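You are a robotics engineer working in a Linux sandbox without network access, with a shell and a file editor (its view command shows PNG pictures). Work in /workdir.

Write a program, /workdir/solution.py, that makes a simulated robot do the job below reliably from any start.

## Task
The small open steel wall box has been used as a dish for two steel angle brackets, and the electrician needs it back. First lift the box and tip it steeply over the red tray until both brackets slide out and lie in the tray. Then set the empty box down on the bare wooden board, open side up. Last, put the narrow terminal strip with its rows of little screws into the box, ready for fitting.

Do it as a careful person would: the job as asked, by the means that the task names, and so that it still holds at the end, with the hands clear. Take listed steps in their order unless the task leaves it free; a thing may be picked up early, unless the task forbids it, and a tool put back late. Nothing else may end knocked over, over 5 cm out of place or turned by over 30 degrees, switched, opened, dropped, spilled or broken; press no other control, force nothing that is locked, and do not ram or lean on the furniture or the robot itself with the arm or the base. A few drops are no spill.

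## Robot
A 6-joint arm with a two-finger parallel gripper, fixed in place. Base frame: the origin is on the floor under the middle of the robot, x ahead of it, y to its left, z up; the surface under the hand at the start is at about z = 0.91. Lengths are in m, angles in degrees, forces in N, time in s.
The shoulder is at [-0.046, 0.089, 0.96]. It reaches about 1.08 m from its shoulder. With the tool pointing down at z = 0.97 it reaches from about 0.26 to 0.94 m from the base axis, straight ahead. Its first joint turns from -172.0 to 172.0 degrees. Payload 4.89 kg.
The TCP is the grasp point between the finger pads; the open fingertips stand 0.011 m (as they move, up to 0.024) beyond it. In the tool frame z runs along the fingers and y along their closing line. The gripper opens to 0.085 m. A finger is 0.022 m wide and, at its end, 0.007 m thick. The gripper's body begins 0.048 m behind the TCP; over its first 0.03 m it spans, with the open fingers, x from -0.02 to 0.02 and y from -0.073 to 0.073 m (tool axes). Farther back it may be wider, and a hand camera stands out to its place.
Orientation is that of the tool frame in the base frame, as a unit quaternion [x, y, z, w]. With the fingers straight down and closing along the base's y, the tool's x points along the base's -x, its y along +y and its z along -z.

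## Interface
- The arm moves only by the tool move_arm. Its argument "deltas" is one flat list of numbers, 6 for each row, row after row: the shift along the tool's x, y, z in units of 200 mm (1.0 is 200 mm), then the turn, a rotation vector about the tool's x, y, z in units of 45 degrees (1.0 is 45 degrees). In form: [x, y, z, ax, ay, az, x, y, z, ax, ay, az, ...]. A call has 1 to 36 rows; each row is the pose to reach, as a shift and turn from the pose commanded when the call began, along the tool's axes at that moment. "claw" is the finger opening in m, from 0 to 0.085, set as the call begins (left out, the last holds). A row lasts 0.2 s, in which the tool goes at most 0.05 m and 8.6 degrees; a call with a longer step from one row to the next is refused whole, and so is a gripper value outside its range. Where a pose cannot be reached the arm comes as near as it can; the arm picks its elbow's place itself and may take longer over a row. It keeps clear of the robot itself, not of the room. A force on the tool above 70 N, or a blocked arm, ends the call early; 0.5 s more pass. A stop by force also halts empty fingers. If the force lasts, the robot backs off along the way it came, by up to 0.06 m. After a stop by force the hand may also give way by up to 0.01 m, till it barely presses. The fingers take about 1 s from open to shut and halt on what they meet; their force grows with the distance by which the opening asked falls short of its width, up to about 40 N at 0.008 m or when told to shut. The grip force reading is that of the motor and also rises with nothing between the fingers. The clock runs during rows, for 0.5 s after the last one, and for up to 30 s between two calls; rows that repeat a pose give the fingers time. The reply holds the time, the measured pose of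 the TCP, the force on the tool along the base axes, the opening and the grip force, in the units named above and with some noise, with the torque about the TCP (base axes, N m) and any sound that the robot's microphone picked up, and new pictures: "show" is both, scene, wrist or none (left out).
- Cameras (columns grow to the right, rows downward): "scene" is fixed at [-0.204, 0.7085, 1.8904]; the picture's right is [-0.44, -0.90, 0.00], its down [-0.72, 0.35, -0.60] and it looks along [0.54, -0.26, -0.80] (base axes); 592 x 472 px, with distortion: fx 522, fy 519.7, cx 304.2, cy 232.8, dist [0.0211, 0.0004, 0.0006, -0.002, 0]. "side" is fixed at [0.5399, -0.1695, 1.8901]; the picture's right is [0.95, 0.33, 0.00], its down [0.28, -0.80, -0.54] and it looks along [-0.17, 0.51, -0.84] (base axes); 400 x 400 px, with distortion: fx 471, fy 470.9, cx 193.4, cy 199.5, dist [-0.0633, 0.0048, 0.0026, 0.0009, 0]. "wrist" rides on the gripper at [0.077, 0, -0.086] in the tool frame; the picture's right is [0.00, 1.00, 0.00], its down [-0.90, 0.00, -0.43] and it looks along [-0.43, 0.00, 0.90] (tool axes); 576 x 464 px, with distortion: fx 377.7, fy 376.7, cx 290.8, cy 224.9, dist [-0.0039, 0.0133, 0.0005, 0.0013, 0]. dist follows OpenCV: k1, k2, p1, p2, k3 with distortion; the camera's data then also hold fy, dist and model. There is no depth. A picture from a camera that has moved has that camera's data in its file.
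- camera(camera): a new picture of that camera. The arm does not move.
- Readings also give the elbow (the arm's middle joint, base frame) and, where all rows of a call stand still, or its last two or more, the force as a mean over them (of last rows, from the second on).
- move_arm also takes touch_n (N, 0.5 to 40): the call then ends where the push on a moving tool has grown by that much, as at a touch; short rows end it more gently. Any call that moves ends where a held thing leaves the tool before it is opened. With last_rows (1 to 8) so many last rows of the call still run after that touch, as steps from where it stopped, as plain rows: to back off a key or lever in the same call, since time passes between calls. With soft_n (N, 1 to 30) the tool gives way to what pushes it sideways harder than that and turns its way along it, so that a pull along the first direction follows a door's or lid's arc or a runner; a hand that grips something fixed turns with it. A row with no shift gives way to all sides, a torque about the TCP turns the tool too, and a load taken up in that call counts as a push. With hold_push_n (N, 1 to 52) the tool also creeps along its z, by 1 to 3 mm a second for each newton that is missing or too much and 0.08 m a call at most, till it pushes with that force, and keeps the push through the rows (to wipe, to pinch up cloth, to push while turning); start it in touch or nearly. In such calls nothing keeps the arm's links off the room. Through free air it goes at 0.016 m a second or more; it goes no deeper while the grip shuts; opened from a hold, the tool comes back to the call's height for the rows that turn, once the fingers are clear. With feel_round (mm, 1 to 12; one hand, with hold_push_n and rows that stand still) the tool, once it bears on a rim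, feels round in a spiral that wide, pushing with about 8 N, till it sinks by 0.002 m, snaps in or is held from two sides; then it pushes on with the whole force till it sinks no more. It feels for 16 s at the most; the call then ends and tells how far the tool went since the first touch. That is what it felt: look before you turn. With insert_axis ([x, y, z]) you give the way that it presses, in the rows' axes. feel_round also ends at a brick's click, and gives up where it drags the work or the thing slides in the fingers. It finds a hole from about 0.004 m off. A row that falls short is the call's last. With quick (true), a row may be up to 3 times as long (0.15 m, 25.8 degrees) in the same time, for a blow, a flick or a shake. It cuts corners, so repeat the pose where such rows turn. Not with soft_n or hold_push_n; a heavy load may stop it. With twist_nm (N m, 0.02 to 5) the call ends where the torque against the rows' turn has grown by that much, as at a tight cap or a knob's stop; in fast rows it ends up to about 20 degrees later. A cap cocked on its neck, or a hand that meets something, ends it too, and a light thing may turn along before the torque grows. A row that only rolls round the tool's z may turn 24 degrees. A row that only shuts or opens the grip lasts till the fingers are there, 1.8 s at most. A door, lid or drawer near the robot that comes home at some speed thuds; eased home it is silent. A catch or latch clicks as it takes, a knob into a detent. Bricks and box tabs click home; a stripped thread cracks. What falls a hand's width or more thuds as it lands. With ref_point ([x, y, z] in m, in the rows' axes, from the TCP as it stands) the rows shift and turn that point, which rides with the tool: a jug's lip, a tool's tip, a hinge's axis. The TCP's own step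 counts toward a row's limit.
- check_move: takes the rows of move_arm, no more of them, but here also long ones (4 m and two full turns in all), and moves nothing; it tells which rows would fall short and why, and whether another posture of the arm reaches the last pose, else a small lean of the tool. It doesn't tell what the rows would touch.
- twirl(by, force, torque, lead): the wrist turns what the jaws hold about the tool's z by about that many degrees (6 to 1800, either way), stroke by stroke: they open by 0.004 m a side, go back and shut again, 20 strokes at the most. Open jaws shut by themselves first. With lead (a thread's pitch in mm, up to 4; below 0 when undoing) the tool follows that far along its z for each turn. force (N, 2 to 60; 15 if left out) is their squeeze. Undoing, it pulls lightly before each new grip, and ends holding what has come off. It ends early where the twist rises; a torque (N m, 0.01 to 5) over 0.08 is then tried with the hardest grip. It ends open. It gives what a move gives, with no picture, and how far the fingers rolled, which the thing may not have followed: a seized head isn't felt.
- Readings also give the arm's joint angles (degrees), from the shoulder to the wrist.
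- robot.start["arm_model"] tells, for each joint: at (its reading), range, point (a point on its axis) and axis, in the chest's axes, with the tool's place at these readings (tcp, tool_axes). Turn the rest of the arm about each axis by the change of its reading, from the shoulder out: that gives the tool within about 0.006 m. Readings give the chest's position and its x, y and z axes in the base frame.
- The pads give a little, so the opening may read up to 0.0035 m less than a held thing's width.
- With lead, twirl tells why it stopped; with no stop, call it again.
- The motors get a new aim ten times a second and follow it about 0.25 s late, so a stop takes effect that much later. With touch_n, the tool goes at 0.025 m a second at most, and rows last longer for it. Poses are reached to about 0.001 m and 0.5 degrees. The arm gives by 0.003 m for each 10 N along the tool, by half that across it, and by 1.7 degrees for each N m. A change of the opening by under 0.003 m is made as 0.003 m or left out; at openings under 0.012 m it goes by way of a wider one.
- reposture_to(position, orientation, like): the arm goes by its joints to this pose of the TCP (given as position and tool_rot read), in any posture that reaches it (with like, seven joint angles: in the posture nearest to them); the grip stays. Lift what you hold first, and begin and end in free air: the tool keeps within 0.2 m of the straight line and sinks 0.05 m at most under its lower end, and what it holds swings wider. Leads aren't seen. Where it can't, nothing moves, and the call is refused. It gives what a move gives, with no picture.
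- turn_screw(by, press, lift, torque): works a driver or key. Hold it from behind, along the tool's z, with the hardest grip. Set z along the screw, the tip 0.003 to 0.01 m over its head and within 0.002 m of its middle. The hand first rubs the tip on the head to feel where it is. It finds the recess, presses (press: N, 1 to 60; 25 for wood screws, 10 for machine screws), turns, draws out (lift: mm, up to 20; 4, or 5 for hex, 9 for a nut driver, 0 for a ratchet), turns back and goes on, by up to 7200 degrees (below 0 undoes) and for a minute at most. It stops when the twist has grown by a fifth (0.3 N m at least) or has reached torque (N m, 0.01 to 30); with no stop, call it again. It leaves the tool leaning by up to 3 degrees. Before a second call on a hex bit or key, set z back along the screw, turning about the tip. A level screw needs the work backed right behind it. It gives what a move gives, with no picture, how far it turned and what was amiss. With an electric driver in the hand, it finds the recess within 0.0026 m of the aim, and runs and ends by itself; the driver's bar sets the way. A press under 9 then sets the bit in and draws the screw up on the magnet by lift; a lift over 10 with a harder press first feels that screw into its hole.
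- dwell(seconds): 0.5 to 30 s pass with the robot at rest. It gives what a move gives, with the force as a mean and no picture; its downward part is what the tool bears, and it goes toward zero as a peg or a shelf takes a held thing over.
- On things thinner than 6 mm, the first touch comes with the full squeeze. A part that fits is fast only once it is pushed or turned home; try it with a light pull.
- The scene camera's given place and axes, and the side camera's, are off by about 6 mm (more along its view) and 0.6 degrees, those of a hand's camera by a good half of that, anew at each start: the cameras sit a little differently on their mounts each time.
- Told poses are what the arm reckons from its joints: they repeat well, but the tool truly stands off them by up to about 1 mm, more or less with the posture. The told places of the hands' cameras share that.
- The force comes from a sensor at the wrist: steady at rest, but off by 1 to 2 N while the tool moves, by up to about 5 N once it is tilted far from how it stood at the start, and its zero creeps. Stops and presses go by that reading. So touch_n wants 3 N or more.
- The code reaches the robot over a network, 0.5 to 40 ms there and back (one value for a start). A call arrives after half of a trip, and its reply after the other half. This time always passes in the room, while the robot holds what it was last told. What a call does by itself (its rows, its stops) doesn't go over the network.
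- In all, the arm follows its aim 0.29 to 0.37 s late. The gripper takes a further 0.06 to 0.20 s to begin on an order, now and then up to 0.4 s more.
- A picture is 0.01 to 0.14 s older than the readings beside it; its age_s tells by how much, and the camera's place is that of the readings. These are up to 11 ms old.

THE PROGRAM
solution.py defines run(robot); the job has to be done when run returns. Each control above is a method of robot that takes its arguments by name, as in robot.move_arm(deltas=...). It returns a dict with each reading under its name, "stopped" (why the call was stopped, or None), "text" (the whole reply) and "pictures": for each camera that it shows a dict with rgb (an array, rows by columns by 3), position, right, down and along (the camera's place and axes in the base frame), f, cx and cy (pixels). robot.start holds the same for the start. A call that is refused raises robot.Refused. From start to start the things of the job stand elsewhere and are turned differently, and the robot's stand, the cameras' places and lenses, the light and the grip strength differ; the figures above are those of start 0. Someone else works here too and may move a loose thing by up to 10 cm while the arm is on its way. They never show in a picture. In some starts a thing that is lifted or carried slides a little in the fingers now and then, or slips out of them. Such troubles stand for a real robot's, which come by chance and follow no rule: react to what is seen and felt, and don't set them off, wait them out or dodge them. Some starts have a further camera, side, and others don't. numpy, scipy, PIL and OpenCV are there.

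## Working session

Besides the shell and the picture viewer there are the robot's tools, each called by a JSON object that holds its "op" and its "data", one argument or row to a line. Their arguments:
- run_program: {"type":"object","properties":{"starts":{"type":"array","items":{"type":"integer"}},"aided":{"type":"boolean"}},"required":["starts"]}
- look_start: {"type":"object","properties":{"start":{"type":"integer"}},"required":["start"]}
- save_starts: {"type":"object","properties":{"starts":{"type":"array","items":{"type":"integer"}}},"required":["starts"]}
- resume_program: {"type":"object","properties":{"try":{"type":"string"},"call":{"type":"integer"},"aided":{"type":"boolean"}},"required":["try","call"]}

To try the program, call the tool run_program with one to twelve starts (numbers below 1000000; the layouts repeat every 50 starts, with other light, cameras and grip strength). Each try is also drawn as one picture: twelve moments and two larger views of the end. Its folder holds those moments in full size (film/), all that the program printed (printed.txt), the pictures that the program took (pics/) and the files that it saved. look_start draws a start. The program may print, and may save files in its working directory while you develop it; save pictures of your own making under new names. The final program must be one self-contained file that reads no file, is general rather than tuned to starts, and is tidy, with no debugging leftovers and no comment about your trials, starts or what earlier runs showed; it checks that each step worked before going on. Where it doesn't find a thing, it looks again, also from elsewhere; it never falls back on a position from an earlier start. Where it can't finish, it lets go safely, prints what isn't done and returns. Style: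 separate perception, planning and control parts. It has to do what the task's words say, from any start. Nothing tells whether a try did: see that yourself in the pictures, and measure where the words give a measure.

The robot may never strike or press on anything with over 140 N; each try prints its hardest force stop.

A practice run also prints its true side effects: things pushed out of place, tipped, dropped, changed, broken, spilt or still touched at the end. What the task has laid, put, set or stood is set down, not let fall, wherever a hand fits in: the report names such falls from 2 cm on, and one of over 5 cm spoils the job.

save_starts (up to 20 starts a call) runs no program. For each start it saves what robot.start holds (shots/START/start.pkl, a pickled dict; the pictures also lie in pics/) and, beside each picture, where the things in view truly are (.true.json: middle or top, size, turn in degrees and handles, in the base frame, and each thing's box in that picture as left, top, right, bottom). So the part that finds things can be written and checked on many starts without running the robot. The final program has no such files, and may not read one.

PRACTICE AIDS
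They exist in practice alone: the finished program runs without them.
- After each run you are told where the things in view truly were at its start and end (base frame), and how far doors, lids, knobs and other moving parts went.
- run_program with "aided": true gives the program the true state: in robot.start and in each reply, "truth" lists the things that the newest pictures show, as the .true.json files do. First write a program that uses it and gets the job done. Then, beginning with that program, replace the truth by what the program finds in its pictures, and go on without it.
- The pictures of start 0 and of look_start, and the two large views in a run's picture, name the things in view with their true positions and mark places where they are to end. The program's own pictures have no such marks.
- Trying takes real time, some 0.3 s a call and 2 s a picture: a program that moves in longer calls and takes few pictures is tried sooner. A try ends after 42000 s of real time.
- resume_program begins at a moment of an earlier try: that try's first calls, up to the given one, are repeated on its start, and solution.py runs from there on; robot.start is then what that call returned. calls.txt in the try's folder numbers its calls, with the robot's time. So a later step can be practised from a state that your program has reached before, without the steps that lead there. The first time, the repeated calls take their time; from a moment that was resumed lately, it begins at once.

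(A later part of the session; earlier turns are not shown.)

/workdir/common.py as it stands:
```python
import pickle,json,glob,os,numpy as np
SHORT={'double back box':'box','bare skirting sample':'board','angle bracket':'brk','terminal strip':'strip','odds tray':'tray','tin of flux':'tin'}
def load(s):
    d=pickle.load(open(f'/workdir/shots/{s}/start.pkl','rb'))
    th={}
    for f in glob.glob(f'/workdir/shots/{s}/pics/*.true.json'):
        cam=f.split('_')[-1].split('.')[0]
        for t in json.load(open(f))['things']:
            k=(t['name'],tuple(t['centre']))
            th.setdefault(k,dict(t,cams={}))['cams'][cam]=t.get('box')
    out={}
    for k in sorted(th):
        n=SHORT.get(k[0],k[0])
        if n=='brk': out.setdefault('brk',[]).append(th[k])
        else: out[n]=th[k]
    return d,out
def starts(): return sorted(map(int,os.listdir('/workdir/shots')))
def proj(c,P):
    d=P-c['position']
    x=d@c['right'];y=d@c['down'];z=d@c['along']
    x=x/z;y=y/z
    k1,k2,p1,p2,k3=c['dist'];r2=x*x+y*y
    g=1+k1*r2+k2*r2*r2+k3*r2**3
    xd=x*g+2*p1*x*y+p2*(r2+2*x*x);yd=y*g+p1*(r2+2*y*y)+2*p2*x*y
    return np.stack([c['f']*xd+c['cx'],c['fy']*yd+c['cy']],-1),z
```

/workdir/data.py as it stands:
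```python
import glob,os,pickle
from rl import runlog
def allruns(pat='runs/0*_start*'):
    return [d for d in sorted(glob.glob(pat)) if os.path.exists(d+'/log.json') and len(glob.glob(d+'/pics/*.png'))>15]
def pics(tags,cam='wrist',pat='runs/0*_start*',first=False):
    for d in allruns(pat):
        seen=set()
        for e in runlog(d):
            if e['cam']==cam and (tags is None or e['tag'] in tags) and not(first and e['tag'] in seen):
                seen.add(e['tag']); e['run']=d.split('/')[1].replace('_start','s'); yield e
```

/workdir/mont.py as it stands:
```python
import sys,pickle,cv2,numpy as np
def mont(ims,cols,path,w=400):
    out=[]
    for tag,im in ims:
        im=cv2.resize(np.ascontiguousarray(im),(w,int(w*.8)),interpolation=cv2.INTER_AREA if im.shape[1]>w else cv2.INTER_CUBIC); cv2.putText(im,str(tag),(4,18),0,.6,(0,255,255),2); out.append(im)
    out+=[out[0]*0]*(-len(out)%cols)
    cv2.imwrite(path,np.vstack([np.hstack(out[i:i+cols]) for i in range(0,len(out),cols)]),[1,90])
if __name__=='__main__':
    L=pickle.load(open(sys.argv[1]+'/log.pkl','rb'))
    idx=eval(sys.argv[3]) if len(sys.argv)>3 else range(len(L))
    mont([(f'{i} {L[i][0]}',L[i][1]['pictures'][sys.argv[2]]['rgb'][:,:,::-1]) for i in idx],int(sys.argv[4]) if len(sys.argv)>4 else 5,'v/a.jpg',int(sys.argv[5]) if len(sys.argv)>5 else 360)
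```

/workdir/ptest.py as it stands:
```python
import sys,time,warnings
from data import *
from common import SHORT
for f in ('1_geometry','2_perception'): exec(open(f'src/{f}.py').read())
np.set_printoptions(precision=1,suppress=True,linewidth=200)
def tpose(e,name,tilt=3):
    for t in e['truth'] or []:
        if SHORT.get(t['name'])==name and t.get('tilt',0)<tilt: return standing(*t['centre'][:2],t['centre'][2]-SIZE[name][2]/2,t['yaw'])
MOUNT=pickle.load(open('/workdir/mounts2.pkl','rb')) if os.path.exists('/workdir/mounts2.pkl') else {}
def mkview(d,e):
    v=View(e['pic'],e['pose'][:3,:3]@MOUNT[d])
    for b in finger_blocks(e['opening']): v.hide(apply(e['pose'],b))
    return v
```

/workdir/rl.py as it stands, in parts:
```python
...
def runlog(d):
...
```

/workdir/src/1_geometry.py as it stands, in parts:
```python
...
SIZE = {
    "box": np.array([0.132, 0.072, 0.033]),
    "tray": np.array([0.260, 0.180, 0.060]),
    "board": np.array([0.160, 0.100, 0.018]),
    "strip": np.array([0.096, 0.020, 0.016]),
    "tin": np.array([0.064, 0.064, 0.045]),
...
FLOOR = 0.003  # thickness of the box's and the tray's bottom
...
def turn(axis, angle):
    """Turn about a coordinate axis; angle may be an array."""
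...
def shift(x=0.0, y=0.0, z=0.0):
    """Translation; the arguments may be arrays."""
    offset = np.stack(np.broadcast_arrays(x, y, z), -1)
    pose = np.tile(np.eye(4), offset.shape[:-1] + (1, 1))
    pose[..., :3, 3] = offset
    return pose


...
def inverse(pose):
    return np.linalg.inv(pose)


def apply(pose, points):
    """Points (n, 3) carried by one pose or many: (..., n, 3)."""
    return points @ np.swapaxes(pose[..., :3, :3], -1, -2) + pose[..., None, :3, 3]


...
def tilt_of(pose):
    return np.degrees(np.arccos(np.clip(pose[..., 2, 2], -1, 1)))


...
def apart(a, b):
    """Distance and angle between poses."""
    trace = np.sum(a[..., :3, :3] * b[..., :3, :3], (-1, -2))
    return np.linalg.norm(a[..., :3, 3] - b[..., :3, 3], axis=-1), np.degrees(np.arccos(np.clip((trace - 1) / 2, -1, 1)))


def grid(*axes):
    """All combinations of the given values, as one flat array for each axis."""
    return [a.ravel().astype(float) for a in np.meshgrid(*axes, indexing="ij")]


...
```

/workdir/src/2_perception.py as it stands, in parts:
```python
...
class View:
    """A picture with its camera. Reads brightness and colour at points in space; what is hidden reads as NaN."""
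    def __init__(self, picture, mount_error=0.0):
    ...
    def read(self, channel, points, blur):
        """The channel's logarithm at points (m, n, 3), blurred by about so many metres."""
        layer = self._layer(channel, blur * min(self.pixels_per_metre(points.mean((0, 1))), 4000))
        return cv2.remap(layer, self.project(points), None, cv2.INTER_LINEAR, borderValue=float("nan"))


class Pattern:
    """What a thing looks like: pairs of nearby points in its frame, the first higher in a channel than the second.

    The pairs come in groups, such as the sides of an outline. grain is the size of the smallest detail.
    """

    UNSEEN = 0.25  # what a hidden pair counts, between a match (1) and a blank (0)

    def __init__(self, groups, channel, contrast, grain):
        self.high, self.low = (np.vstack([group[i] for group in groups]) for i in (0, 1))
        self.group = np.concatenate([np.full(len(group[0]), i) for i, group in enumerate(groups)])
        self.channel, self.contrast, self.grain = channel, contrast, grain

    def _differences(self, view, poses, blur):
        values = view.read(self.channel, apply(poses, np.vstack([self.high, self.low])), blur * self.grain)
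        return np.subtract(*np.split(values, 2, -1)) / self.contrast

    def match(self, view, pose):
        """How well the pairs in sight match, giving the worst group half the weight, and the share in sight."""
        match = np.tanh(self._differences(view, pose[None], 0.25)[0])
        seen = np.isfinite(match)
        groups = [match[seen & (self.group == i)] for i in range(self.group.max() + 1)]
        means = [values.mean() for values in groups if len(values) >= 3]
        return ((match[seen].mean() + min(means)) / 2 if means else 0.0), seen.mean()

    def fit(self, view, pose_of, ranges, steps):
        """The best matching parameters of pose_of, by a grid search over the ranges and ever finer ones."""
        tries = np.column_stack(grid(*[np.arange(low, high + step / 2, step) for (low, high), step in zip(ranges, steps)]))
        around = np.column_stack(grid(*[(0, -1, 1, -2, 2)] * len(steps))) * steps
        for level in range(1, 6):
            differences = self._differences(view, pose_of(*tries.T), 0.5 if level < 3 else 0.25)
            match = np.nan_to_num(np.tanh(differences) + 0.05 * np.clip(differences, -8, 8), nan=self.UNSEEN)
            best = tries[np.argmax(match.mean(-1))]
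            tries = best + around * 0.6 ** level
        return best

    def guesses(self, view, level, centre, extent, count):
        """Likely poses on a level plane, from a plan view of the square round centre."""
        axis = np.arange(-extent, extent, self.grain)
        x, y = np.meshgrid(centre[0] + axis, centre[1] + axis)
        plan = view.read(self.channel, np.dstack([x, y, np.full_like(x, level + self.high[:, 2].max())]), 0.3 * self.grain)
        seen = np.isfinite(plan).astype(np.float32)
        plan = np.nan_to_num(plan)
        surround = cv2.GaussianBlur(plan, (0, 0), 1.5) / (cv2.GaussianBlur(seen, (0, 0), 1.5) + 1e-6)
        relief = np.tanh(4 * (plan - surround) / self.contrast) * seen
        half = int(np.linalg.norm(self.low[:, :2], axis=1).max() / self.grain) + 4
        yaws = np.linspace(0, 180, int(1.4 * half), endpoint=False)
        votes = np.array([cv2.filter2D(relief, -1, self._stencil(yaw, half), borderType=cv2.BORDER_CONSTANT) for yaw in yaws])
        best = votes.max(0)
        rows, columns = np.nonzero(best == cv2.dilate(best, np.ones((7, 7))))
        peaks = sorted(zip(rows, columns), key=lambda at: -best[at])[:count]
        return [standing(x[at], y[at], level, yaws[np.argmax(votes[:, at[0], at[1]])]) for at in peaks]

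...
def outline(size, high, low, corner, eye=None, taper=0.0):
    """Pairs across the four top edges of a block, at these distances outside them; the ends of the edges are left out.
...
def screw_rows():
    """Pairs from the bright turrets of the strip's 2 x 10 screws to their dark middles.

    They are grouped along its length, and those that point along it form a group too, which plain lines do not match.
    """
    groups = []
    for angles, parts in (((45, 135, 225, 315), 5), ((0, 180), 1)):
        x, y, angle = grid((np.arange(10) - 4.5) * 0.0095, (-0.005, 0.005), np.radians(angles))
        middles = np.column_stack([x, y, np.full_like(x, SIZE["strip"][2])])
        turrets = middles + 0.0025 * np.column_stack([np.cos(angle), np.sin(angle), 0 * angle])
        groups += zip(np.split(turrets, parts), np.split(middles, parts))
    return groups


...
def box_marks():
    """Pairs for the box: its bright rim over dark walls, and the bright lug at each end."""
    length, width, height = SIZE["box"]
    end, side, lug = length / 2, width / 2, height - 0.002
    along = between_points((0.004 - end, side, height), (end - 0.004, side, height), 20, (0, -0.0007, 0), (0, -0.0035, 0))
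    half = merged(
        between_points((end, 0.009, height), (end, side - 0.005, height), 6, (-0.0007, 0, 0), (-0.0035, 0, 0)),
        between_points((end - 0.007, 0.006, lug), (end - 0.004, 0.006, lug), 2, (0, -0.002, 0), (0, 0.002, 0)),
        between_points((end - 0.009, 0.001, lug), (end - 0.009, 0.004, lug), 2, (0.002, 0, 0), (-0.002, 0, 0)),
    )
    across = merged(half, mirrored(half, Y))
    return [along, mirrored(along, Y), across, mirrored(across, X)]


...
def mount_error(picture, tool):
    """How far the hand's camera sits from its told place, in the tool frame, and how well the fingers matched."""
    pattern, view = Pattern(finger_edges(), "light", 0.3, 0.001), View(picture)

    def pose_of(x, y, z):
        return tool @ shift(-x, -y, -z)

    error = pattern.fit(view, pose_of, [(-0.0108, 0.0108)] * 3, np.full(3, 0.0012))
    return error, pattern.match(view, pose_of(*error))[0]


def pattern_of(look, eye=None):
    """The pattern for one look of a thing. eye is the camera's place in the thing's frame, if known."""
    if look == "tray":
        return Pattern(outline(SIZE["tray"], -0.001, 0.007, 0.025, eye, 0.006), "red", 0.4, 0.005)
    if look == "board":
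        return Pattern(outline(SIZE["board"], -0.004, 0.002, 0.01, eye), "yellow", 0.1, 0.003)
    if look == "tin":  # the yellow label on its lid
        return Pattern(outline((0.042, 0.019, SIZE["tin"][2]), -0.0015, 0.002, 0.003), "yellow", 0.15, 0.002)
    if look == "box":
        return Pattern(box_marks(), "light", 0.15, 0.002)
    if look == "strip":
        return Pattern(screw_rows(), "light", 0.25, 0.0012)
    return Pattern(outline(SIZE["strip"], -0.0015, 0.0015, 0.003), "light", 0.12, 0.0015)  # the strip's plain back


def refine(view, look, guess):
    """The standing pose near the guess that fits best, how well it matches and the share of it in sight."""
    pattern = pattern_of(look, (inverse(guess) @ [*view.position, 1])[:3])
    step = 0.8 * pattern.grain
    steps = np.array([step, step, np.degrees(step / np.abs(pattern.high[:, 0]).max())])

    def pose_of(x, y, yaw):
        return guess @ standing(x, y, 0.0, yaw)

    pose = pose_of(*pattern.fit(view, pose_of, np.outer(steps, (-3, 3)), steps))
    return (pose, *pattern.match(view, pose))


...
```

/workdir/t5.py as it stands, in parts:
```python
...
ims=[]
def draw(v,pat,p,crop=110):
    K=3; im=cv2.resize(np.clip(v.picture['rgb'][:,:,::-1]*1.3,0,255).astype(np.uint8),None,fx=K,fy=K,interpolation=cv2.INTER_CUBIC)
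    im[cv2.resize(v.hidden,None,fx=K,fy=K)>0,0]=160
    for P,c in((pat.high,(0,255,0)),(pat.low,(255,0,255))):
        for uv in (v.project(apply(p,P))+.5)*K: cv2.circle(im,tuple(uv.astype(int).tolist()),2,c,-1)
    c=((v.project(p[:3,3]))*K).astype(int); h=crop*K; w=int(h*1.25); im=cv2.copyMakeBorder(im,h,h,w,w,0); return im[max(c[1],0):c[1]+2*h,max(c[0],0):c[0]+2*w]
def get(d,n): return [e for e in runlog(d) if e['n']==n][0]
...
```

```bash
cd /workdir && grep -H -A1 "DROP" runs/0{07,08,09,10}*/printed.txt | cut -c1-330 | head -40; grep -H "left the tool" runs/0{07,08,09,10}*/printed.txt | cut -c1-200
```

```text
runs/008_start7/printed.txt:DROP box 0.0806468806789169
runs/008_start7/printed.txt-   MOVED box_dropped box [0.486 0.547 0.91 ] 45 -> [0.47, 0.533, 0.926] 46.0 0
--
runs/009_start12/printed.txt:DROPPED box_lifted the box slipped out of the fingers [0.438 0.627 1.025]
runs/009_start12/printed.txt-   MOVED dropped box [0.524 0.509 0.91 ] 45 -> [0.474, 0.59, 0.926] 68.0 0
--
runs/010_start11/printed.txt:DROP box 0.07825350003598286
runs/010_start11/printed.txt-   held tipped box [ 0.006 -0.    -0.   ] 0
--
runs/010_start19/printed.txt:DROP box 0.07984688067891688
runs/010_start19/printed.txt-   MOVED box_dropped box [0.435 0.598 0.91 ] 45 -> [0.426, 0.592, 0.926] 40.0 0
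--
runs/010_start20/printed.txt:DROP box 0.07994688067891698
runs/010_start20/printed.txt-   MOVED box_dropped box [ 0.517 -0.232  0.91 ] -45 -> [0.513, -0.233, 0.926] -45.0 0
--
runs/010_start27/printed.txt:DROPPED strip_lifted the strip slipped out of the fingers [0.605 0.697 1.036]
runs/010_start27/printed.txt-   MOVED dropped strip [0.287 0.598 0.91 ] 121 -> [0.555, 0.671, 0.918] 174.0 180
runs/007_start0/printed.txt:#21 box_closed move_arm t=26.6 p=[0.4435, 0.4161, 1.0128] op=0.0073 F=[1.1, 0.0, -2.0]  stopped in row 5: the held thing left the tool; the commanded pose is now the measur
runs/008_start0/printed.txt:#24 box_lifted move_arm t=29.8 p=[0.4196, 0.6281, 1.0351] op=0.0044 F=[0.5, -0.5, -0.8]  stopped in row 9: the held thing left the tool; the commanded pose is now the measu
runs/008_start7/printed.txt:#21 box_closed move_arm t=25.1 p=[0.4646, 0.5253, 1.0148] op=0.0512 F=[-1.2, 1.0, 1.6]  stopped in row 5: the held thing left the tool; the commanded pose is now the measur
runs/009_start12/printed.txt:#26 box_lifted move_arm t=28.6 p=[0.4384, 0.627, 1.0249] op=0.016 F=[-0.6, -0.8, 0.1]  stopped in row 8: the held thing left the tool; the commanded pose is now the measur
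runs/010_start11/printed.txt:#32 box_closed move_arm t=37.6 p=[0.3343, -0.3011, 1.0122] op=0.0355 F=[0.6, 0.6, 0.9]  stopped in row 5: the held thing left the tool; the commanded pose is now the measu
runs/010_start19/printed.txt:#33 box_closed move_arm t=45.8 p=[0.4139, 0.5769, 1.014] op=0.052 F=[2.9, -0.9, -4.8]  stopped in row 5: the held thing left the tool; the commanded pose is now the measur
runs/010_start20/printed.txt:#33 box_closed move_arm t=46.1 p=[0.4964, -0.2111, 1.0141] op=0.0405 F=[-2.2, -2.5, -0.4]  stopped in row 5: the held thing left the tool; the commanded pose is now the me
runs/010_start27/printed.txt:#78 strip_lifted move_arm t=107.0 p=[0.6048, 0.6973, 1.0365] op=0.0 F=[-1.8, -1.6, 0.1]  stopped in row 12: the held thing left the tool; the commanded pose is now the mea
```

```bash
cd /workdir && python - <<'E'
import json,glob,collections
c=collections.Counter()
for f in sorted(glob.glob('runs/01*/log.json')):
    L=json.load(open(f))
    for i,e in enumerate(L):
        s=e['rep'].get('stopped')
        if s: c[s[s.find(':'):]]+=1
for k,v in c.most_common(8): print(v,k)
L=json.load(open('runs/010_start22/log.json'))
for e in L[57:64]+L[83:89]:
    r=e['rep']; print(e['n'],e['tag'],e['name'],r.get('position'),r.get('force'),r.get('opening'),(r.get('stopped') or '')[:20])
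print([e['rep']['text'] for e in L if e['rep'].get('stopped')][0])
print([ (e['tag'],e['rep']['force']) for e in L if e['name'] in('move_arm','dwell')][12:26])
E
```

```text
23 : the force on the tool changed by as much as was asked; the commanded pose now lies on the row's line, as far along as the tool got
4 : the held thing left the tool; the commanded pose is now the measured one
57 box_over camera None None None 
58 box_over camera None None None 
59 box_over move_arm [0.6934, 0.7496, 0.9673] [-2.5, -0.8, -0.9] 0.0724 
60 box_over move_arm [0.6932, 0.7498, 0.9525] [-2.3, -0.5, 1.3] 0.0724 stopped in row 11: t
61 box_over move_arm [0.6931, 0.7498, 0.9525] [-2.3, -1.2, 0.9] 0.0851 
62 box_over move_arm [0.6929, 0.7489, 1.0016] [-2.5, -1.2, 0.0] 0.0851 
63 box_over move_arm [0.68, 0.734, 1.0719] [-2.1, -0.9, 0.3] 0.0851 
83 strip_over camera None None None 
84 strip_over camera None None None 
85 strip_over move_arm [0.7016, 0.7456, 0.9722] [-2.4, -1.4, 0.6] 0.0199 
86 strip_over move_arm [0.7035, 0.7476, 0.959] [-2.3, -1.4, 0.8] 0.0199 stopped in row 10: t
87 strip_over move_arm [0.7035, 0.7476, 0.959] [-2.2, -1.7, 0.4] 0.0268 
88 strip_over move_arm [0.699, 0.7435, 1.0076] [-2.0, -1.6, -0.2] 0.0268 
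clock: 83.0
position: [0.6932, 0.7498, 0.9525]
tool_rot: [0.922, -0.045, 0.383, 0.018]
force: [-2.3, -0.5, 1.3]
wrist_torque: [0.06, -0.16, 0.11]
opening: 0.0724
gripper_force: 34.0
joint angles: [50.3, 72.7, 0.0, 19.0, 121.2, 125.8, -133.9]
elbow: [0.314, 0.317, 1.0861]
joints allow a turn about the tool's z of: [310.0, -40.0]
chest position: [0.0001, 0.0001, 0.9599]
chest axes: [[1.0, 0.0, 0.0], [0.0, 1.0, 0.0], [0.0, 0.0, 1.0]]
stopped in row 11: the force on the tool changed by as much as was asked; the commanded pose now lies on the row's line, as far along as the tool got
[('box_down', [-2.6, -2.1, 1.4]), ('box_closed', [-2.4, -1.9, -1.3]), ('box_lifted', [-2.1, -1.7, -1.6]), ('over_tray', [-2.0, -1.5, -0.9]), ('over_tray', [-2.0, -1.6, -1.3]), ('over_tray', [-3.9, -0.8, -0.4]), ('over_tray', [-4.5, -1.2, -0.7]), ('tipped', [-2.8, -1.3, -0.3]), ('tipped', [-2.3, -1.8, -0.6]), ('level', [-2.1, -1.5, -0.5]), ('past_tray', [-2.3, -1.5, -0.9]), ('past_board', [-2.2, -1.5, -0.7]), ('past_board', [-2.1, -0.8, -1.0]), ('box_over', [-2.5, -0.8, -0.9])]
```

```bash
cd /workdir && python - <<'E'
s=open('src/2_perception.py').read()
s=s.replace('''    pose = pose_of(*pattern.fit(view, pose_of, np.outer(steps, (-3, 3)), steps))
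''','''    pose = pose_of(*pattern.fit(view, pose_of, np.outer(steps * (max(0.012 // step, 3), 3, 3), (-1, 1)), steps))
''')
s+='''

def held_pose(view, look, tool, held):
    """The pose in the tool frame of a thing that may have slid and pivoted between the pads, and how well it matches."""
    pattern = pattern_of(look)

    def pose_of(x, z, pitch):
        return tool @ shift(x, 0.0, z) @ turn(Y, pitch) @ held

    pose = pose_of(*pattern.fit(view, pose_of, [(-0.0144, 0.0144)] * 2 + [(-18, 18)], np.array([0.0016, 0.0016, 1.2])))
    return inverse(tool) @ pose, pattern.match(view, pose)[0]


def edges_on_floor(view, pose, length, width, grain):
    """Plan view of a container's floor: the steepness of the shading, NaN where it is hidden."""
    x, y = np.meshgrid(np.arange(-length / 2, length / 2, grain), np.arange(-width / 2, width / 2, grain))
    points = apply(pose, np.dstack([x, y, np.full_like(x, FLOOR)]))
    return np.hypot(*np.gradient(view.read("light", points, 0.8 * grain)))
'''
open('src/2_perception.py','w').write(s)
E
cat > t7.py <<'E'
exec(open('/workdir/ptest.py').read())
from multiprocessing import Pool
cv2.setNumThreads(1)
def held0(thing,tool):
    H=inverse(tool)@thing
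    if H[2,0]+H[0,0]<0: H=H@turn(Z,180.)
    p=np.degrees(np.arctan2(-H[2,0],H[0,0]))
    return shift(H[0,3],0,H[2,3])@turn(Y,p)@turn(X,180.)
def job(d):
    R=[]; H=None
    for e in runlog(d):
        if e['cam']!='wrist': continue
        if e['tag'] in('box_down','strip_down'):
            n=e['tag'][:-5]; t=tpose(e,n); H=held0(t,e['pose']) if t is not None else None; H0=H
        if H is None or e['tag'] not in('box_closed','box_lifted','over_tray','level','past_board','box_over','strip_closed','strip_lifted','over_box','strip_over'): continue
        if abs(e['opening']-SIZE[n][1])>.005: continue
        t=[t for t in e['truth'] if SHORT.get(t['name'])==n]
        if not t: continue
        t=t[0]; v=View(e['pic'],e['pose'][:3,:3]@MOUNT[d]); t0=time.time()
        h,m=held_pose(v,n,e['pose'],H); p=e['pose']@h; c=(inverse(p)@[*t['centre'],1])[:3]-[0,0,SIZE[n][2]/2]
        R.append((n,d,e['tag'],e['n'],m,c*1000,t['tilt']-tilt_of(p),np.array(apart(h,H0))*[1000,1],time.time()-t0))
        if m>.6: H=h
    return R
R=sum(Pool(2).map(job,allruns()),[])
for n in('box','strip'):
    X_=[r for r in R if r[0]==n]; print(n,len(X_),'match',np.percentile([r[4] for r in X_],[0,2,10,50]).round(2).tolist(),'rms',np.sqrt(np.mean([r[5]**2 for r in X_],0)),np.sqrt(np.mean([r[6]**2 for r in X_])),'t',np.mean([r[-1] for r in X_]))
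    for r in sorted(X_,key=lambda r:-max(np.abs(r[5]).max(),abs(r[6])*1.5))[:8]+sorted(X_,key=lambda r:r[4])[:6]: print('  ',r[1][5:],r[2],r[3],'m%.2f'%r[4],r[5],'%.1f'%r[6],r[7])
E
time python t7.py
```

```text
box 72 match [0.11, 0.31, 0.55, 0.79] rms [2.8 0.7 1.6] 2.2095760569145333 t 0.17954196532567343
   010_start23 box_closed 32 m0.51 [3.8 2.2 0.3] -8.1 [1.  7.3]
   010_start23 over_tray 37 m0.31 [-4.5  0.8  3.6] -4.9 [6.5 6.7]
   010_start25 past_board 53 m0.83 [ 4.7 -0.4 -0.7] 4.9 [3.4 4.8]
   010_start26 past_board 52 m0.78 [ 5.1 -0.4 -2. ] 4.7 [4.1 4.4]
   010_start24 box_closed 31 m0.76 [ 2.5 -0.7 -0.8] -4.2 [1.3 4.1]
   010_start11 over_tray 68 m0.90 [6.2 0.7 2. ] -0.8 [5.4 1. ]
   010_start25 level 46 m0.80 [ 5.9 -0.7 -0.1] -1.8 [4.5 1.8]
   010_start26 box_over 55 m0.80 [ 5.8 -0.6 -0.4] -2.6 [5.2 2.4]
   010_start23 level 47 m0.11 [-2.8  1.3  4.1] -0.6 [6.7 2.8]
   010_start23 over_tray 37 m0.31 [-4.5  0.8  3.6] -4.9 [6.5 6.7]
   010_start26 level 45 m0.31 [ 2.4 -0.6  0.1] -1.6 [2.1 1.5]
   010_start19 level 57 m0.47 [ 0.1 -0.2  2.1] 1.1 [7.7 1.6]
   010_start26 over_tray 36 m0.48 [2.5 0.2 0.5] -2.4 [2.1 2.3]
   010_start23 box_closed 32 m0.51 [3.8 2.2 0.3] -8.1 [1.  7.3]
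strip 42 match [0.63, 0.77, 0.98, 0.99] rms [3.4 0.4 2.7] 2.527973219381029 t 0.26606284436725436
   010_start23 over_box 80 m0.63 [-19.5   0.3   5.2] -3.9 [19.5  3.8]
   010_start28 over_box 78 m0.80 [-9.6  0.7  2.9] -1.0 [9.4 0.9]
   010_start25 over_box 79 m1.00 [0.1 0.  2.7] -5.5 [3.  5.6]
   010_start25 strip_over 82 m1.00 [-0.3 -0.1  3.2] -4.9 [3.3 5. ]
   010_start26 strip_over 81 m1.00 [-0.   0.1  1.9] -4.7 [2.3 4.6]
   010_start22 strip_over 83 m0.99 [-1.3  0.6  2. ] -4.6 [3.1 4.5]
   010_start22 over_box 80 m1.00 [-0.7  0.5  2.1] -4.5 [2.7 4.6]
   010_start25 strip_lifted 76 m1.00 [-0.3  0.4  2.2] -4.1 [2.3 4.1]
   010_start23 over_box 80 m0.63 [-19.5   0.3   5.2] -3.9 [19.5  3.8]
   010_start28 over_box 78 m0.80 [-9.6  0.7  2.9] -1.0 [9.4 0.9]
   010_start21 strip_lifted 76 m0.96 [ 1.  -0.3  4.3] -0.6 [4.3 0.5]
   010_start21 strip_over 82 m0.97 [ 0.6 -0.3  3.3] -0.3 [3.8 0.3]
   010_start24 strip_lifted 86 m0.98 [-1.8  0.2  2.6] -1.6 [2.6 1.6]
   010_start24 over_box 89 m0.98 [-1.   0.2  2.1] -2.8 [2.1 2.7]
real	0m20.340s
user	0m28.282s
sys	0m4.189s
```

```bash
cd /workdir && cat > t8.py <<'E'
exec(open('/workdir/t5.py').read().split("if __name__")[0])
for d,n in(('runs/010_start23',32),('runs/010_start23',47),('runs/010_start26',45),('runs/010_start19',57),('runs/010_start25',53),('runs/010_start23',80)):
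    e=get(d,n); ims.append((d[-2:]+' '+e['tag'],np.clip(e['pic']['rgb'][:,:,::-1]*1.5,0,255).astype(np.uint8)))
mont(ims,3,'v/a.jpg',640)
E
python t8.py
```

```text
(no output)
```

View /workdir/v/a.jpg

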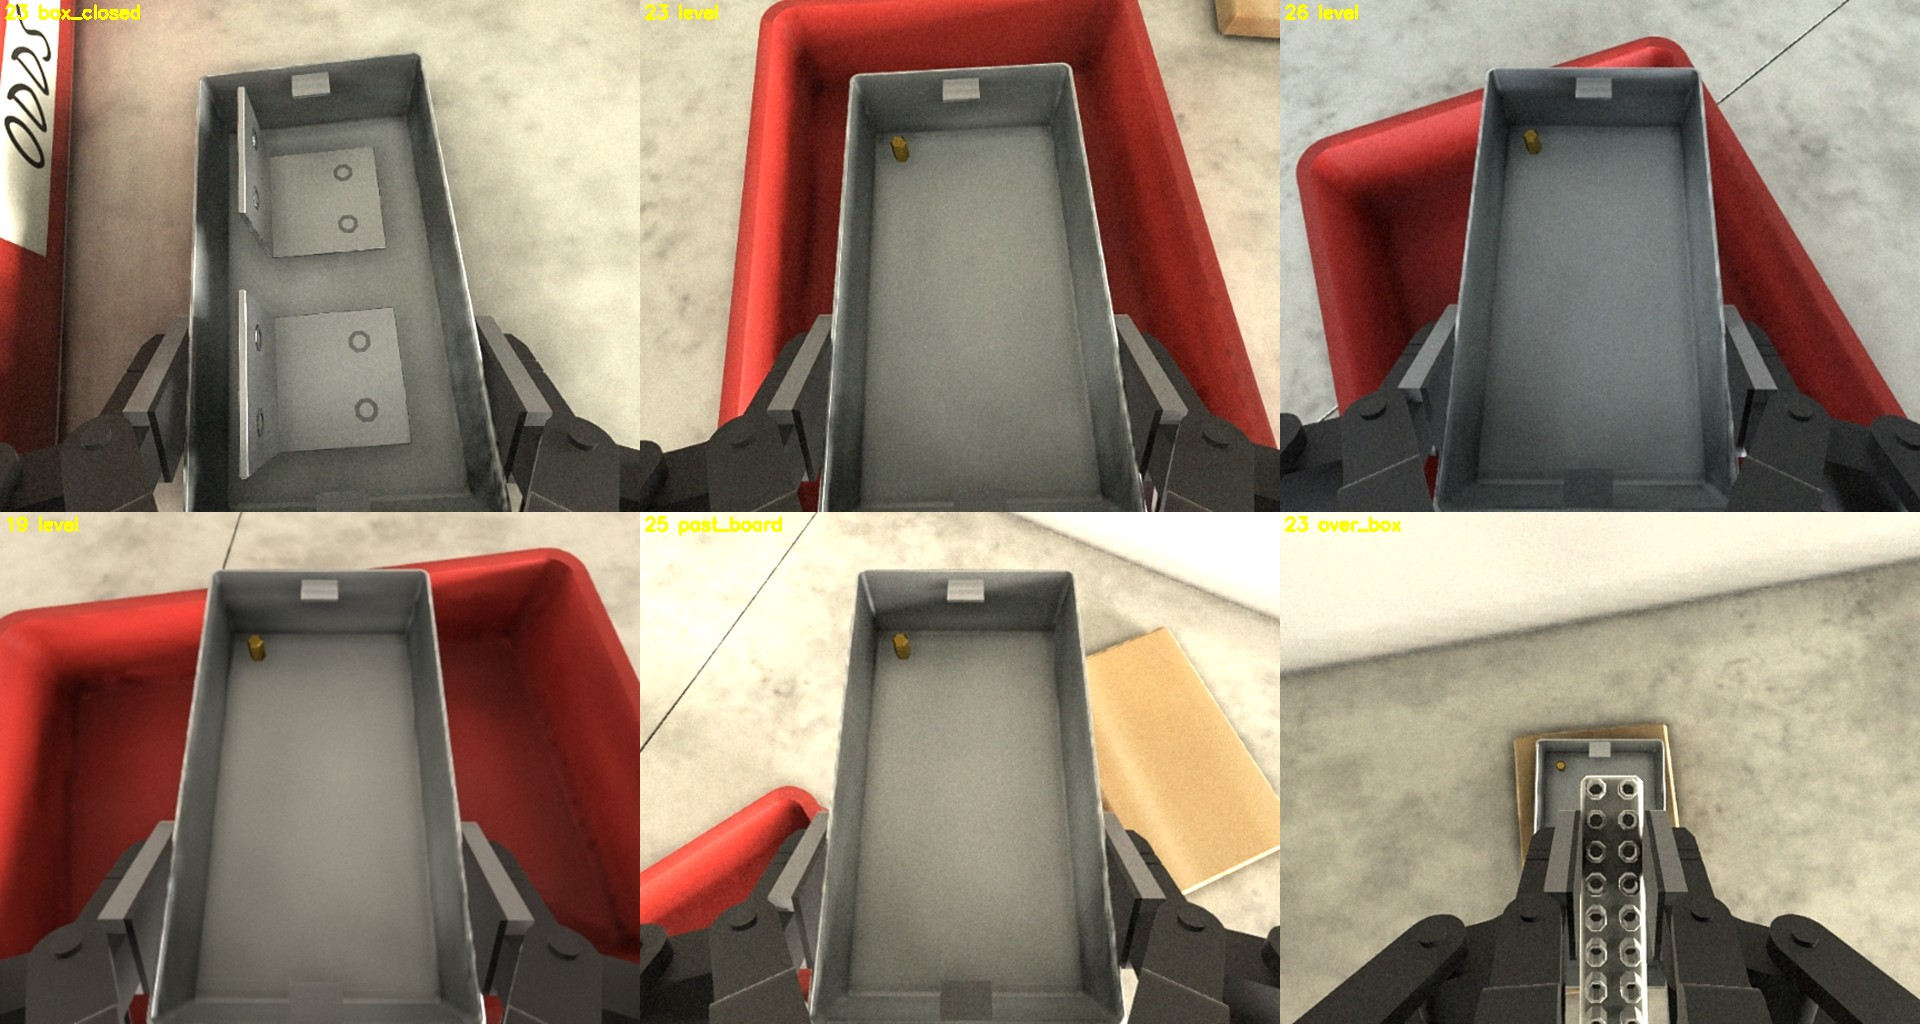

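```bash
cd /workdir && python - <<'E'
s=open('src/2_perception.py').read()
old=s[s.index('    def fit(self'):s.index('    def guesses(')]
new='''    def _scores(self, view, poses, blur):
        differences = self._differences(view, poses, blur)
        return np.nan_to_num(np.tanh(differences) + 0.05 * np.clip(differences, -8, 8), nan=self.UNSEEN).mean(-1)

    def fit(self, view, pose_of, steps, counts):
        """The best matching parameters of pose_of: a grid of so many steps each way, then a cloud of tries that shrinks."""
        tries = np.column_stack(grid(*[np.arange(-count, count + 1) for count in counts])) * steps
        best = tries[np.argmax(self._scores(view, pose_of(*tries.T), 0.5))]
        random, spread = np.random.default_rng(0), np.diag(np.square(steps))
        for i in range(5 * len(steps) - 5):
            offsets = random.multivariate_normal(0 * best, spread, 50 * len(steps))
            scores = self._scores(view, pose_of(*(best + offsets).T), 0.5 if i < 3 else 0.25)
            good = offsets[np.argsort(-scores)[:len(offsets) // 8]]
            best, spread = best + good.mean(0), 0.3 * spread + 0.7 * good.T @ good / len(good)
        return best

'''
s=s.replace(old,new)
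s=s.replace("pattern.fit(view, pose_of, [(-0.0108, 0.0108)] * 3, np.full(3, 0.0012))","pattern.fit(view, pose_of, np.full(3, 0.0012), (9, 9, 9))")
s=s.replace("pattern.fit(view, pose_of, np.outer(steps * (max(0.012 // step, 3), 3, 3), (-1, 1)), steps)","pattern.fit(view, pose_of, steps, (max(0.012 // step, 3), 3, 3))")
s=s.replace('''    def pose_of(x, z, pitch):
        return tool @ shift(x, 0.0, z) @ turn(Y, pitch) @ held

    pose = pose_of(*pattern.fit(view, pose_of, [(-0.0144, 0.0144)] * 2 + [(-18, 18)], np.array([0.0016, 0.0016, 1.2])))
''','''    def pose_of(x, y, z, roll, pitch, yaw):
        return tool @ shift(x, y, z) @ turn(X, roll) @ turn(Y, pitch) @ turn(Z, yaw) @ held

    pose = pose_of(*pattern.fit(view, pose_of, np.array([0.0016, 0.0008, 0.0016, 1, 1.5, 1]), (9, 0, 9, 0, 12, 0)))
''')
s=s.replace("UNSEEN = 0.25","UNSEEN = 0.5")
open('src/2_perception.py','w').write(s)
E
python t7.py; sed -i 's/(0, -0.0035, 0))/(0, -0.0024, 0))/; s/(-0.0035, 0, 0)),/(-0.0024, 0, 0)),/' src/2_perception.py; python t7.py | head -12
```

```text
box 72 match [0.48, 0.56, 0.71, 0.95] rms [3.1 0.8 1.4] 3.142848026785648 t 0.21303459339671665
   010_start26 box_over 55 m0.96 [ 6.7  0.8 -2.3] -9.5 [7.7 9.8]
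   010_start25 box_over 56 m0.95 [ 6.4 -1.4 -1.8] -8.9 [6.6 8.9]
   010_start26 level 45 m0.88 [ 5.5  0.3 -1.5] -7.9 [6.1 7.8]
   010_start25 box_closed 31 m0.72 [ 5.5 -0.4 -0.6] -7.3 [5.  7.3]
   010_start21 box_over 56 m0.97 [4.6 0.3 0.1] -5.4 [4.5 5.4]
   010_start25 level 46 m0.84 [ 5.8 -0.1 -0.5] -5.2 [4.6 5.1]
   010_start11 box_lifted 43 m0.89 [-0.1  1.1  2.5] -5.1 [3.3 5. ]
   010_start11 box_closed 41 m0.88 [-0.3  1.2  1.7] -5.0 [3.2 4.8]
   010_start19 level 57 m0.48 [-0.  -0.4  1.8] 0.5 [7.3 2.3]
   010_start26 over_tray 36 m0.51 [ 2.4 -0.6 -0. ] -1.8 [2.6 2.1]
   010_start27 box_closed 32 m0.63 [-1.4  0.8  0.1] -0.6 [1.1 0.6]
   010_start26 box_closed 31 m0.65 [-0.2  0.   0.9] -0.7 [1.3 0.9]
   010_start27 over_tray 37 m0.66 [-0.7  0.7 -0.6] -0.8 [0.8 0.9]
   010_start27 box_lifted 34 m0.67 [-0.2  0.8  0.5] -0.7 [0.7 0.7]
strip 42 match [0.98, 0.98, 0.99, 1.0] rms [0.8 0.5 2.5] 2.6209705577039633 t 0.30415704136803035
   010_start25 strip_over 82 m1.00 [-0.3 -0.4  3.2] -5.8 [3.4 5.8]
   010_start26 strip_over 81 m1.00 [ 0.  -0.5  1.7] -5.7 [2.3 5.8]
   010_start25 over_box 79 m1.00 [ 0.1 -0.4  2.7] -5.5 [3.  5.7]
   010_start22 over_box 80 m1.00 [-0.7  0.3  2.2] -5.3 [2.9 5.4]
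   010_start22 strip_over 83 m0.99 [-1.3  0.5  1.6] -4.0 [2.7 4. ]
   010_start22 strip_lifted 77 m0.99 [-0.9  0.7  2.7] -3.8 [2.6 3.8]
   010_start27 strip_lifted 76 m1.00 [-1.7  0.2  1.6] -3.7 [2.6 3.9]
   010_start24 strip_lifted 86 m0.99 [-1.7 -0.2  2.6] -3.7 [2.5 3.7]
   010_start24 over_box 89 m0.98 [-1.1  0.5  2. ] -3.0 [2.1 3. ]
   010_start19 over_box 91 m0.98 [-0.4  0.1  3.3] -0.8 [5.7 0.8]
   010_start21 strip_closed 74 m0.99 [0.9 0.2 3.3] -1.0 [3.3 1. ]
   010_start24 strip_over 92 m0.99 [-0.2 -0.3  2.1] -3.5 [2.7 3.4]
   010_start22 strip_lifted 77 m0.99 [-0.9  0.7  2.7] -3.8 [2.6 3.8]
   010_start11 strip_closed 106 m0.99 [-0.5  0.3  3.1] -1.3 [3.3 1.3]
box 72 match [0.31, 0.46, 0.64, 0.87] rms [2.6 0.8 1.5] 2.511475338678527 t 0.22522209419144523
   010_start26 box_over 55 m0.85 [ 5.7  0.2 -1.2] -7.2 [6.2 7.5]
   010_start25 level 46 m0.83 [ 5.8  0.1 -0.3] -6.0 [5.  5.9]
   010_start26 level 45 m0.31 [ 3.1 -1.3  0. ] -5.5 [3.4 5.5]
   010_start18 box_closed 31 m0.87 [ 5.4 -1.  -2.3] -5.5 [ 4.5 10.2]
   010_start25 box_over 56 m0.83 [ 5.4  0.1 -0.1] -5.1 [5.1 5.1]
   010_start18 level 46 m0.83 [ 5.4 -1.  -1.4] -5.0 [3.8 5.8]
   010_start18 box_over 56 m0.78 [ 5.3 -0.3 -1.9] -4.8 [3.1 5.7]
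   010_start21 box_over 56 m0.93 [2.9 0.4 1.1] -4.7 [3.4 4.6]
   010_start26 level 45 m0.31 [ 3.1 -1.3  0. ] -5.5 [3.4 5.5]
   010_start25 box_closed 31 m0.45 [0.2 0.2 1.8] -0.8 [1.2 0.8]
   010_start19 level 57 m0.47 [-0.  -0.4  2. ] 0.7 [7.5 2. ]
```

```bash
cd /workdir && python - <<'E'
s=open('src/2_perception.py').read()
s=s.replace("(0, -0.0024, 0))","(0, -0.0035, 0))").replace("(-0.0024, 0, 0)),","(-0.0035, 0, 0)),")
s=s.replace('''        groups += zip(np.split(turrets, parts), np.split(middles, parts))''','''        groups += zip(np.split(turrets, parts), np.split(middles - (0, 0, SUNK), parts))''')
s=s.replace('''    if look == "strip":''','''    if look == "near box":  # from the grasp, where its near end is seen edge-on
        return Pattern(box_marks()[:3], "light", CB, 0.002)
    if look == "strip":''')
s+='\nimport os;SUNK=float(os.environ.get("SUNK",0));CB=float(os.environ.get("CB",.15))\n'
open('src/2_perception.py','w').write(s)
E
sed -i "s/held_pose(v,n,/held_pose(v,'near box' if n=='box' else n,/; s/\[:8\]+sorted(X_,key=lambda r:r\[4\])\[:6\]/[:3]+sorted(X_,key=lambda r:r[4])[:1]/" t7.py; SUNK=.001 python t7.py;  SUNK=.002 CB=.3 python t7.py; SUNK=.003 CB=.08 python t7.py
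```

```text
box 72 match [0.85, 0.89, 0.95, 0.99] rms [2.2 0.8 1.3] 2.6845102250023567 t 0.1613869071006775
   010_start11 box_closed 41 m0.99 [3.3 1.2 0.2] -7.0 [3.4 6.8]
   010_start11 box_over 46 m0.99 [3.  1.7 1.1] -5.7 [3.3 5.9]
   010_start26 box_over 55 m0.96 [ 3.6 -0.2  0.1] -5.3 [3.9 5.5]
   010_start27 past_board 53 m0.85 [-2.4  2.3  4. ] 3.4 [20.1 12.8]
strip 42 match [0.98, 0.99, 0.99, 1.0] rms [0.8 0.5 1.8] 2.007501764675442 t 0.3156759511856806
   010_start22 over_box 80 m1.00 [-0.7  0.3  2.1] -4.3 [2.7 4.4]
   010_start25 strip_over 82 m1.00 [-0.3 -0.3  2.7] -4.3 [2.8 4.4]
   010_start25 over_box 79 m1.00 [ 0.1 -0.5  2.4] -4.1 [2.7 4.3]
   010_start19 over_box 91 m0.98 [-0.4  0.1  2.3] -0.9 [4.8 0.9]
box 72 match [0.55, 0.75, 0.82, 0.91] rms [2.4 0.7 1.5] 2.840184391689583 t 0.17828588353263009
   010_start27 past_board 53 m0.55 [-2.9  0.8  8.9] 8.2 [25.  8.]
   010_start26 box_over 55 m0.84 [ 4.4 -0.  -0.6] -6.3 [4.9 6.5]
   010_start11 box_closed 41 m0.95 [2.9 1.2 0.7] -5.9 [3.  5.7]
   010_start27 past_board 53 m0.55 [-2.9  0.8  8.9] 8.2 [25.  8.]
strip 42 match [0.98, 0.98, 0.99, 1.0] rms [0.8 0.5 1.1] 1.7492113982310695 t 0.34095114185696557
   010_start21 strip_closed 74 m0.99 [ 0.9 -0.1  1.5] -3.6 [1.6 3.4]
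   010_start22 over_box 80 m1.00 [-0.7  0.4  1.5] -3.5 [2.1 3.5]
   010_start22 strip_over 83 m0.99 [-1.3  0.6  0.7] -3.0 [1.9 3. ]
   010_start19 over_box 91 m0.98 [-0.3  0.1  1.7] -1.1 [4.1 1.1]
box 72 match [0.93, 0.97, 0.99, 1.0] rms [2.1 0.8 1.4] 2.5245008520886345 t 0.1734947661558787
   010_start26 box_over 55 m0.99 [ 3.6 -0.  -0.2] -6.3 [4.4 6.6]
   010_start21 box_over 56 m1.00 [3.  0.3 0.8] -5.3 [3.5 5.2]
   010_start26 over_tray 36 m0.99 [-0.9 -0.7  1.3] -5.0 [2.9 5.3]
   010_start27 past_board 53 m0.93 [-1.8  2.2  3.7] 3.5 [19.8 12.7]
strip 42 match [0.98, 0.98, 0.99, 1.0] rms [0.8 0.5 0.7] 1.9373979456983612 t 0.33598036425454275
   010_start24 strip_over 92 m1.00 [-0.  -0.1  0.5] -3.2 [1.3 3.2]
   010_start23 over_box 80 m1.00 [-0.6  0.6  1.6] -3.2 [1.5 3.2]
   010_start26 strip_over 81 m1.00 [ 0.1 -0.2 -0.2] -3.0 [0.3 3. ]
   010_start19 over_box 91 m0.98 [-0.3  0.   0.9] -1.3 [3.3 1.3]
```

```bash
cd /workdir && python - <<'E'
s=open('src/2_perception.py').read()
s=s.replace("(0, 0, SUNK)","(0, 0, 0.003)")
s=s.replace('''    def __init__(self, groups, channel, contrast, grain):
''','''    def __init__(self, groups, channel, contrast, grain, edges=()):
        self.unsigned = np.concatenate([np.full(len(group[0]), i >= len(groups)) for i, group in enumerate([*groups, *edges])])
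        groups = [*groups, *edges]
''')
s=s.replace('''        return np.subtract(*np.split(values, 2, -1)) / self.contrast
''','''        differences = np.subtract(*np.split(values, 2, -1)) / self.contrast
        return np.where(self.unsigned, np.abs(differences) * EW, differences)
''')
s=s.replace('''Pattern(box_marks()[:3], "light", CB, 0.002)''','''Pattern(box_marks()[:3], "light", CB, GR, outline(SIZE["box"], OF-.0003, OF+.0003, 0.006)[1:])''')
s+='EW=float(os.environ.get("EW",.5));GR=float(os.environ.get("GR",.002));OF=float(os.environ.get("OF",0))\n'
open('src/2_perception.py','w').write(s)
E
sed -i "s/if abs(e\['opening'\]-SIZE/if n=='strip' and len(sys.argv)>1 or abs(e['opening']-SIZE/; s/for n in('box','strip'):/for n in('box','strip')[:3-len(sys.argv)]:/; s/'rms',/'mean',np.mean([[*r[5],r[6]] for r in X_],0),'rms',/" t7.py
for e in "EW=.5" "EW=1 GR=.001" "EW=1 GR=.001 OF=.0004" "EW=1 GR=.001 OF=-.0004"; do echo $e; env $e python t7.py b; done
```

```text
EW=.5
box 72 match [0.47, 0.48, 0.53, 0.64] mean [ 0.3  0.2  1.2 -1. ] rms [2.1 0.6 1.8] 1.7123070186937475 t 0.2374270757039388
   010_start25 box_over 56 m0.49 [ 2.8 -1.3  0.2] -7.0 [3.8 7. ]
   010_start26 box_over 55 m0.47 [ 2.4 -0.5  1.3] -5.2 [3.6 5.5]
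   010_start11 over_tray 68 m0.56 [6.8 0.2 1. ] -2.4 [5.9 2.2]
   010_start21 box_over 56 m0.47 [-0.7  0.7  2.8] -4.0 [2.9 3.8]
EW=1 GR=.001
box 72 match [0.6, 0.62, 0.76, 0.86] mean [ 0.4  0.2  1.1 -0.8] rms [1.9 0.7 1.6] 1.6114334086680246 t 0.23692060510317484
   010_start26 box_over 55 m0.62 [3.9 0.3 0.1] -7.2 [5.1 7.5]
   010_start25 box_over 56 m0.64 [ 2.7 -1.2  0.2] -7.1 [3.7 7.2]
   010_start11 over_tray 68 m0.69 [6.7 0.2 1.1] -2.3 [5.8 2.1]
   010_start21 box_over 56 m0.60 [-0.7  0.8  3. ] -4.3 [3.1 4.1]
EW=1 GR=.001 OF=.0004
box 72 match [0.57, 0.61, 0.67, 0.82] mean [ 0.4  0.3  1.6 -0.7] rms [2.  0.7 1.9] 1.7226456709714197 t 0.26138269570138717
   010_start25 box_over 56 m0.63 [ 2.6 -1.2  0.9] -7.1 [3.7 7.2]
   010_start26 box_over 55 m0.60 [3.5 0.1 0.8] -7.1 [4.8 7.4]
   010_start21 box_over 56 m0.57 [-1.4  1.   3.9] -4.9 [4.  4.7]
   010_start21 box_over 56 m0.57 [-1.4  1.   3.9] -4.9 [4.  4.7]
EW=1 GR=.001 OF=-.0004
box 72 match [0.63, 0.64, 0.76, 0.89] mean [ 0.4  0.3  0.9 -0.8] rms [2.  0.6 1.4] 1.6418442624073586 t 0.2710687783029344
   010_start25 box_over 56 m0.65 [ 1.  -0.9  0.8] -6.9 [2.8 6.9]
   010_start26 box_over 55 m0.63 [ 2.8 -0.2  0.5] -6.4 [4.  6.7]
   010_start11 over_tray 68 m0.70 [7.2 0.4 0.4] -4.0 [6.4 3.8]
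   010_start26 box_over 55 m0.63 [ 2.8 -0.2  0.5] -6.4 [4.  6.7]
```

```bash
cd /workdir && cat > t8.py <<'E'
exec(open('/workdir/t5.py').read().split("if __name__")[0])
exec(open('t7.py').read().split('def job')[0].split('cv2.setNumThreads(1)')[1])
for d,n in(('runs/010_start25',56),('runs/010_start26',55),('runs/010_start11',68)):
    L=runlog(d); e0=[e for e in L if e['tag']=='box_down' and e['n']<n][-1]; H=held0(tpose(e0,'box'),e0['pose']); e=get(d,n)
    v=View(e['pic'],e['pose'][:3,:3]@MOUNT[d]); h,m=held_pose(v,'near box',e['pose'],H); pat=pattern_of('near box')
    print([t for t in e['truth'] if 'back box' in t['name']][0]['tilt'],tilt_of(e['pose']@h),[pat._scores(v,(e['pose']@x)[None],.25).round(3).tolist() for x in(H,h)])
    for x in(H,h): ims.append((d[-2:],draw(v,pat,e['pose']@x,230)))
mont(ims[::2]+ims[1::2],3,'v/a.jpg',660)
E
EW=1 GR=.001 python t8.py
```

```text
0 3.9092676639358155 [[0.7639999985694885], [0.9449999928474426]]
0 7.215009183924422 [[0.675000011920929], [0.9509999752044678]]
0 2.325370693456256 [[0.4819999933242798], [1.0609999895095825]]
```

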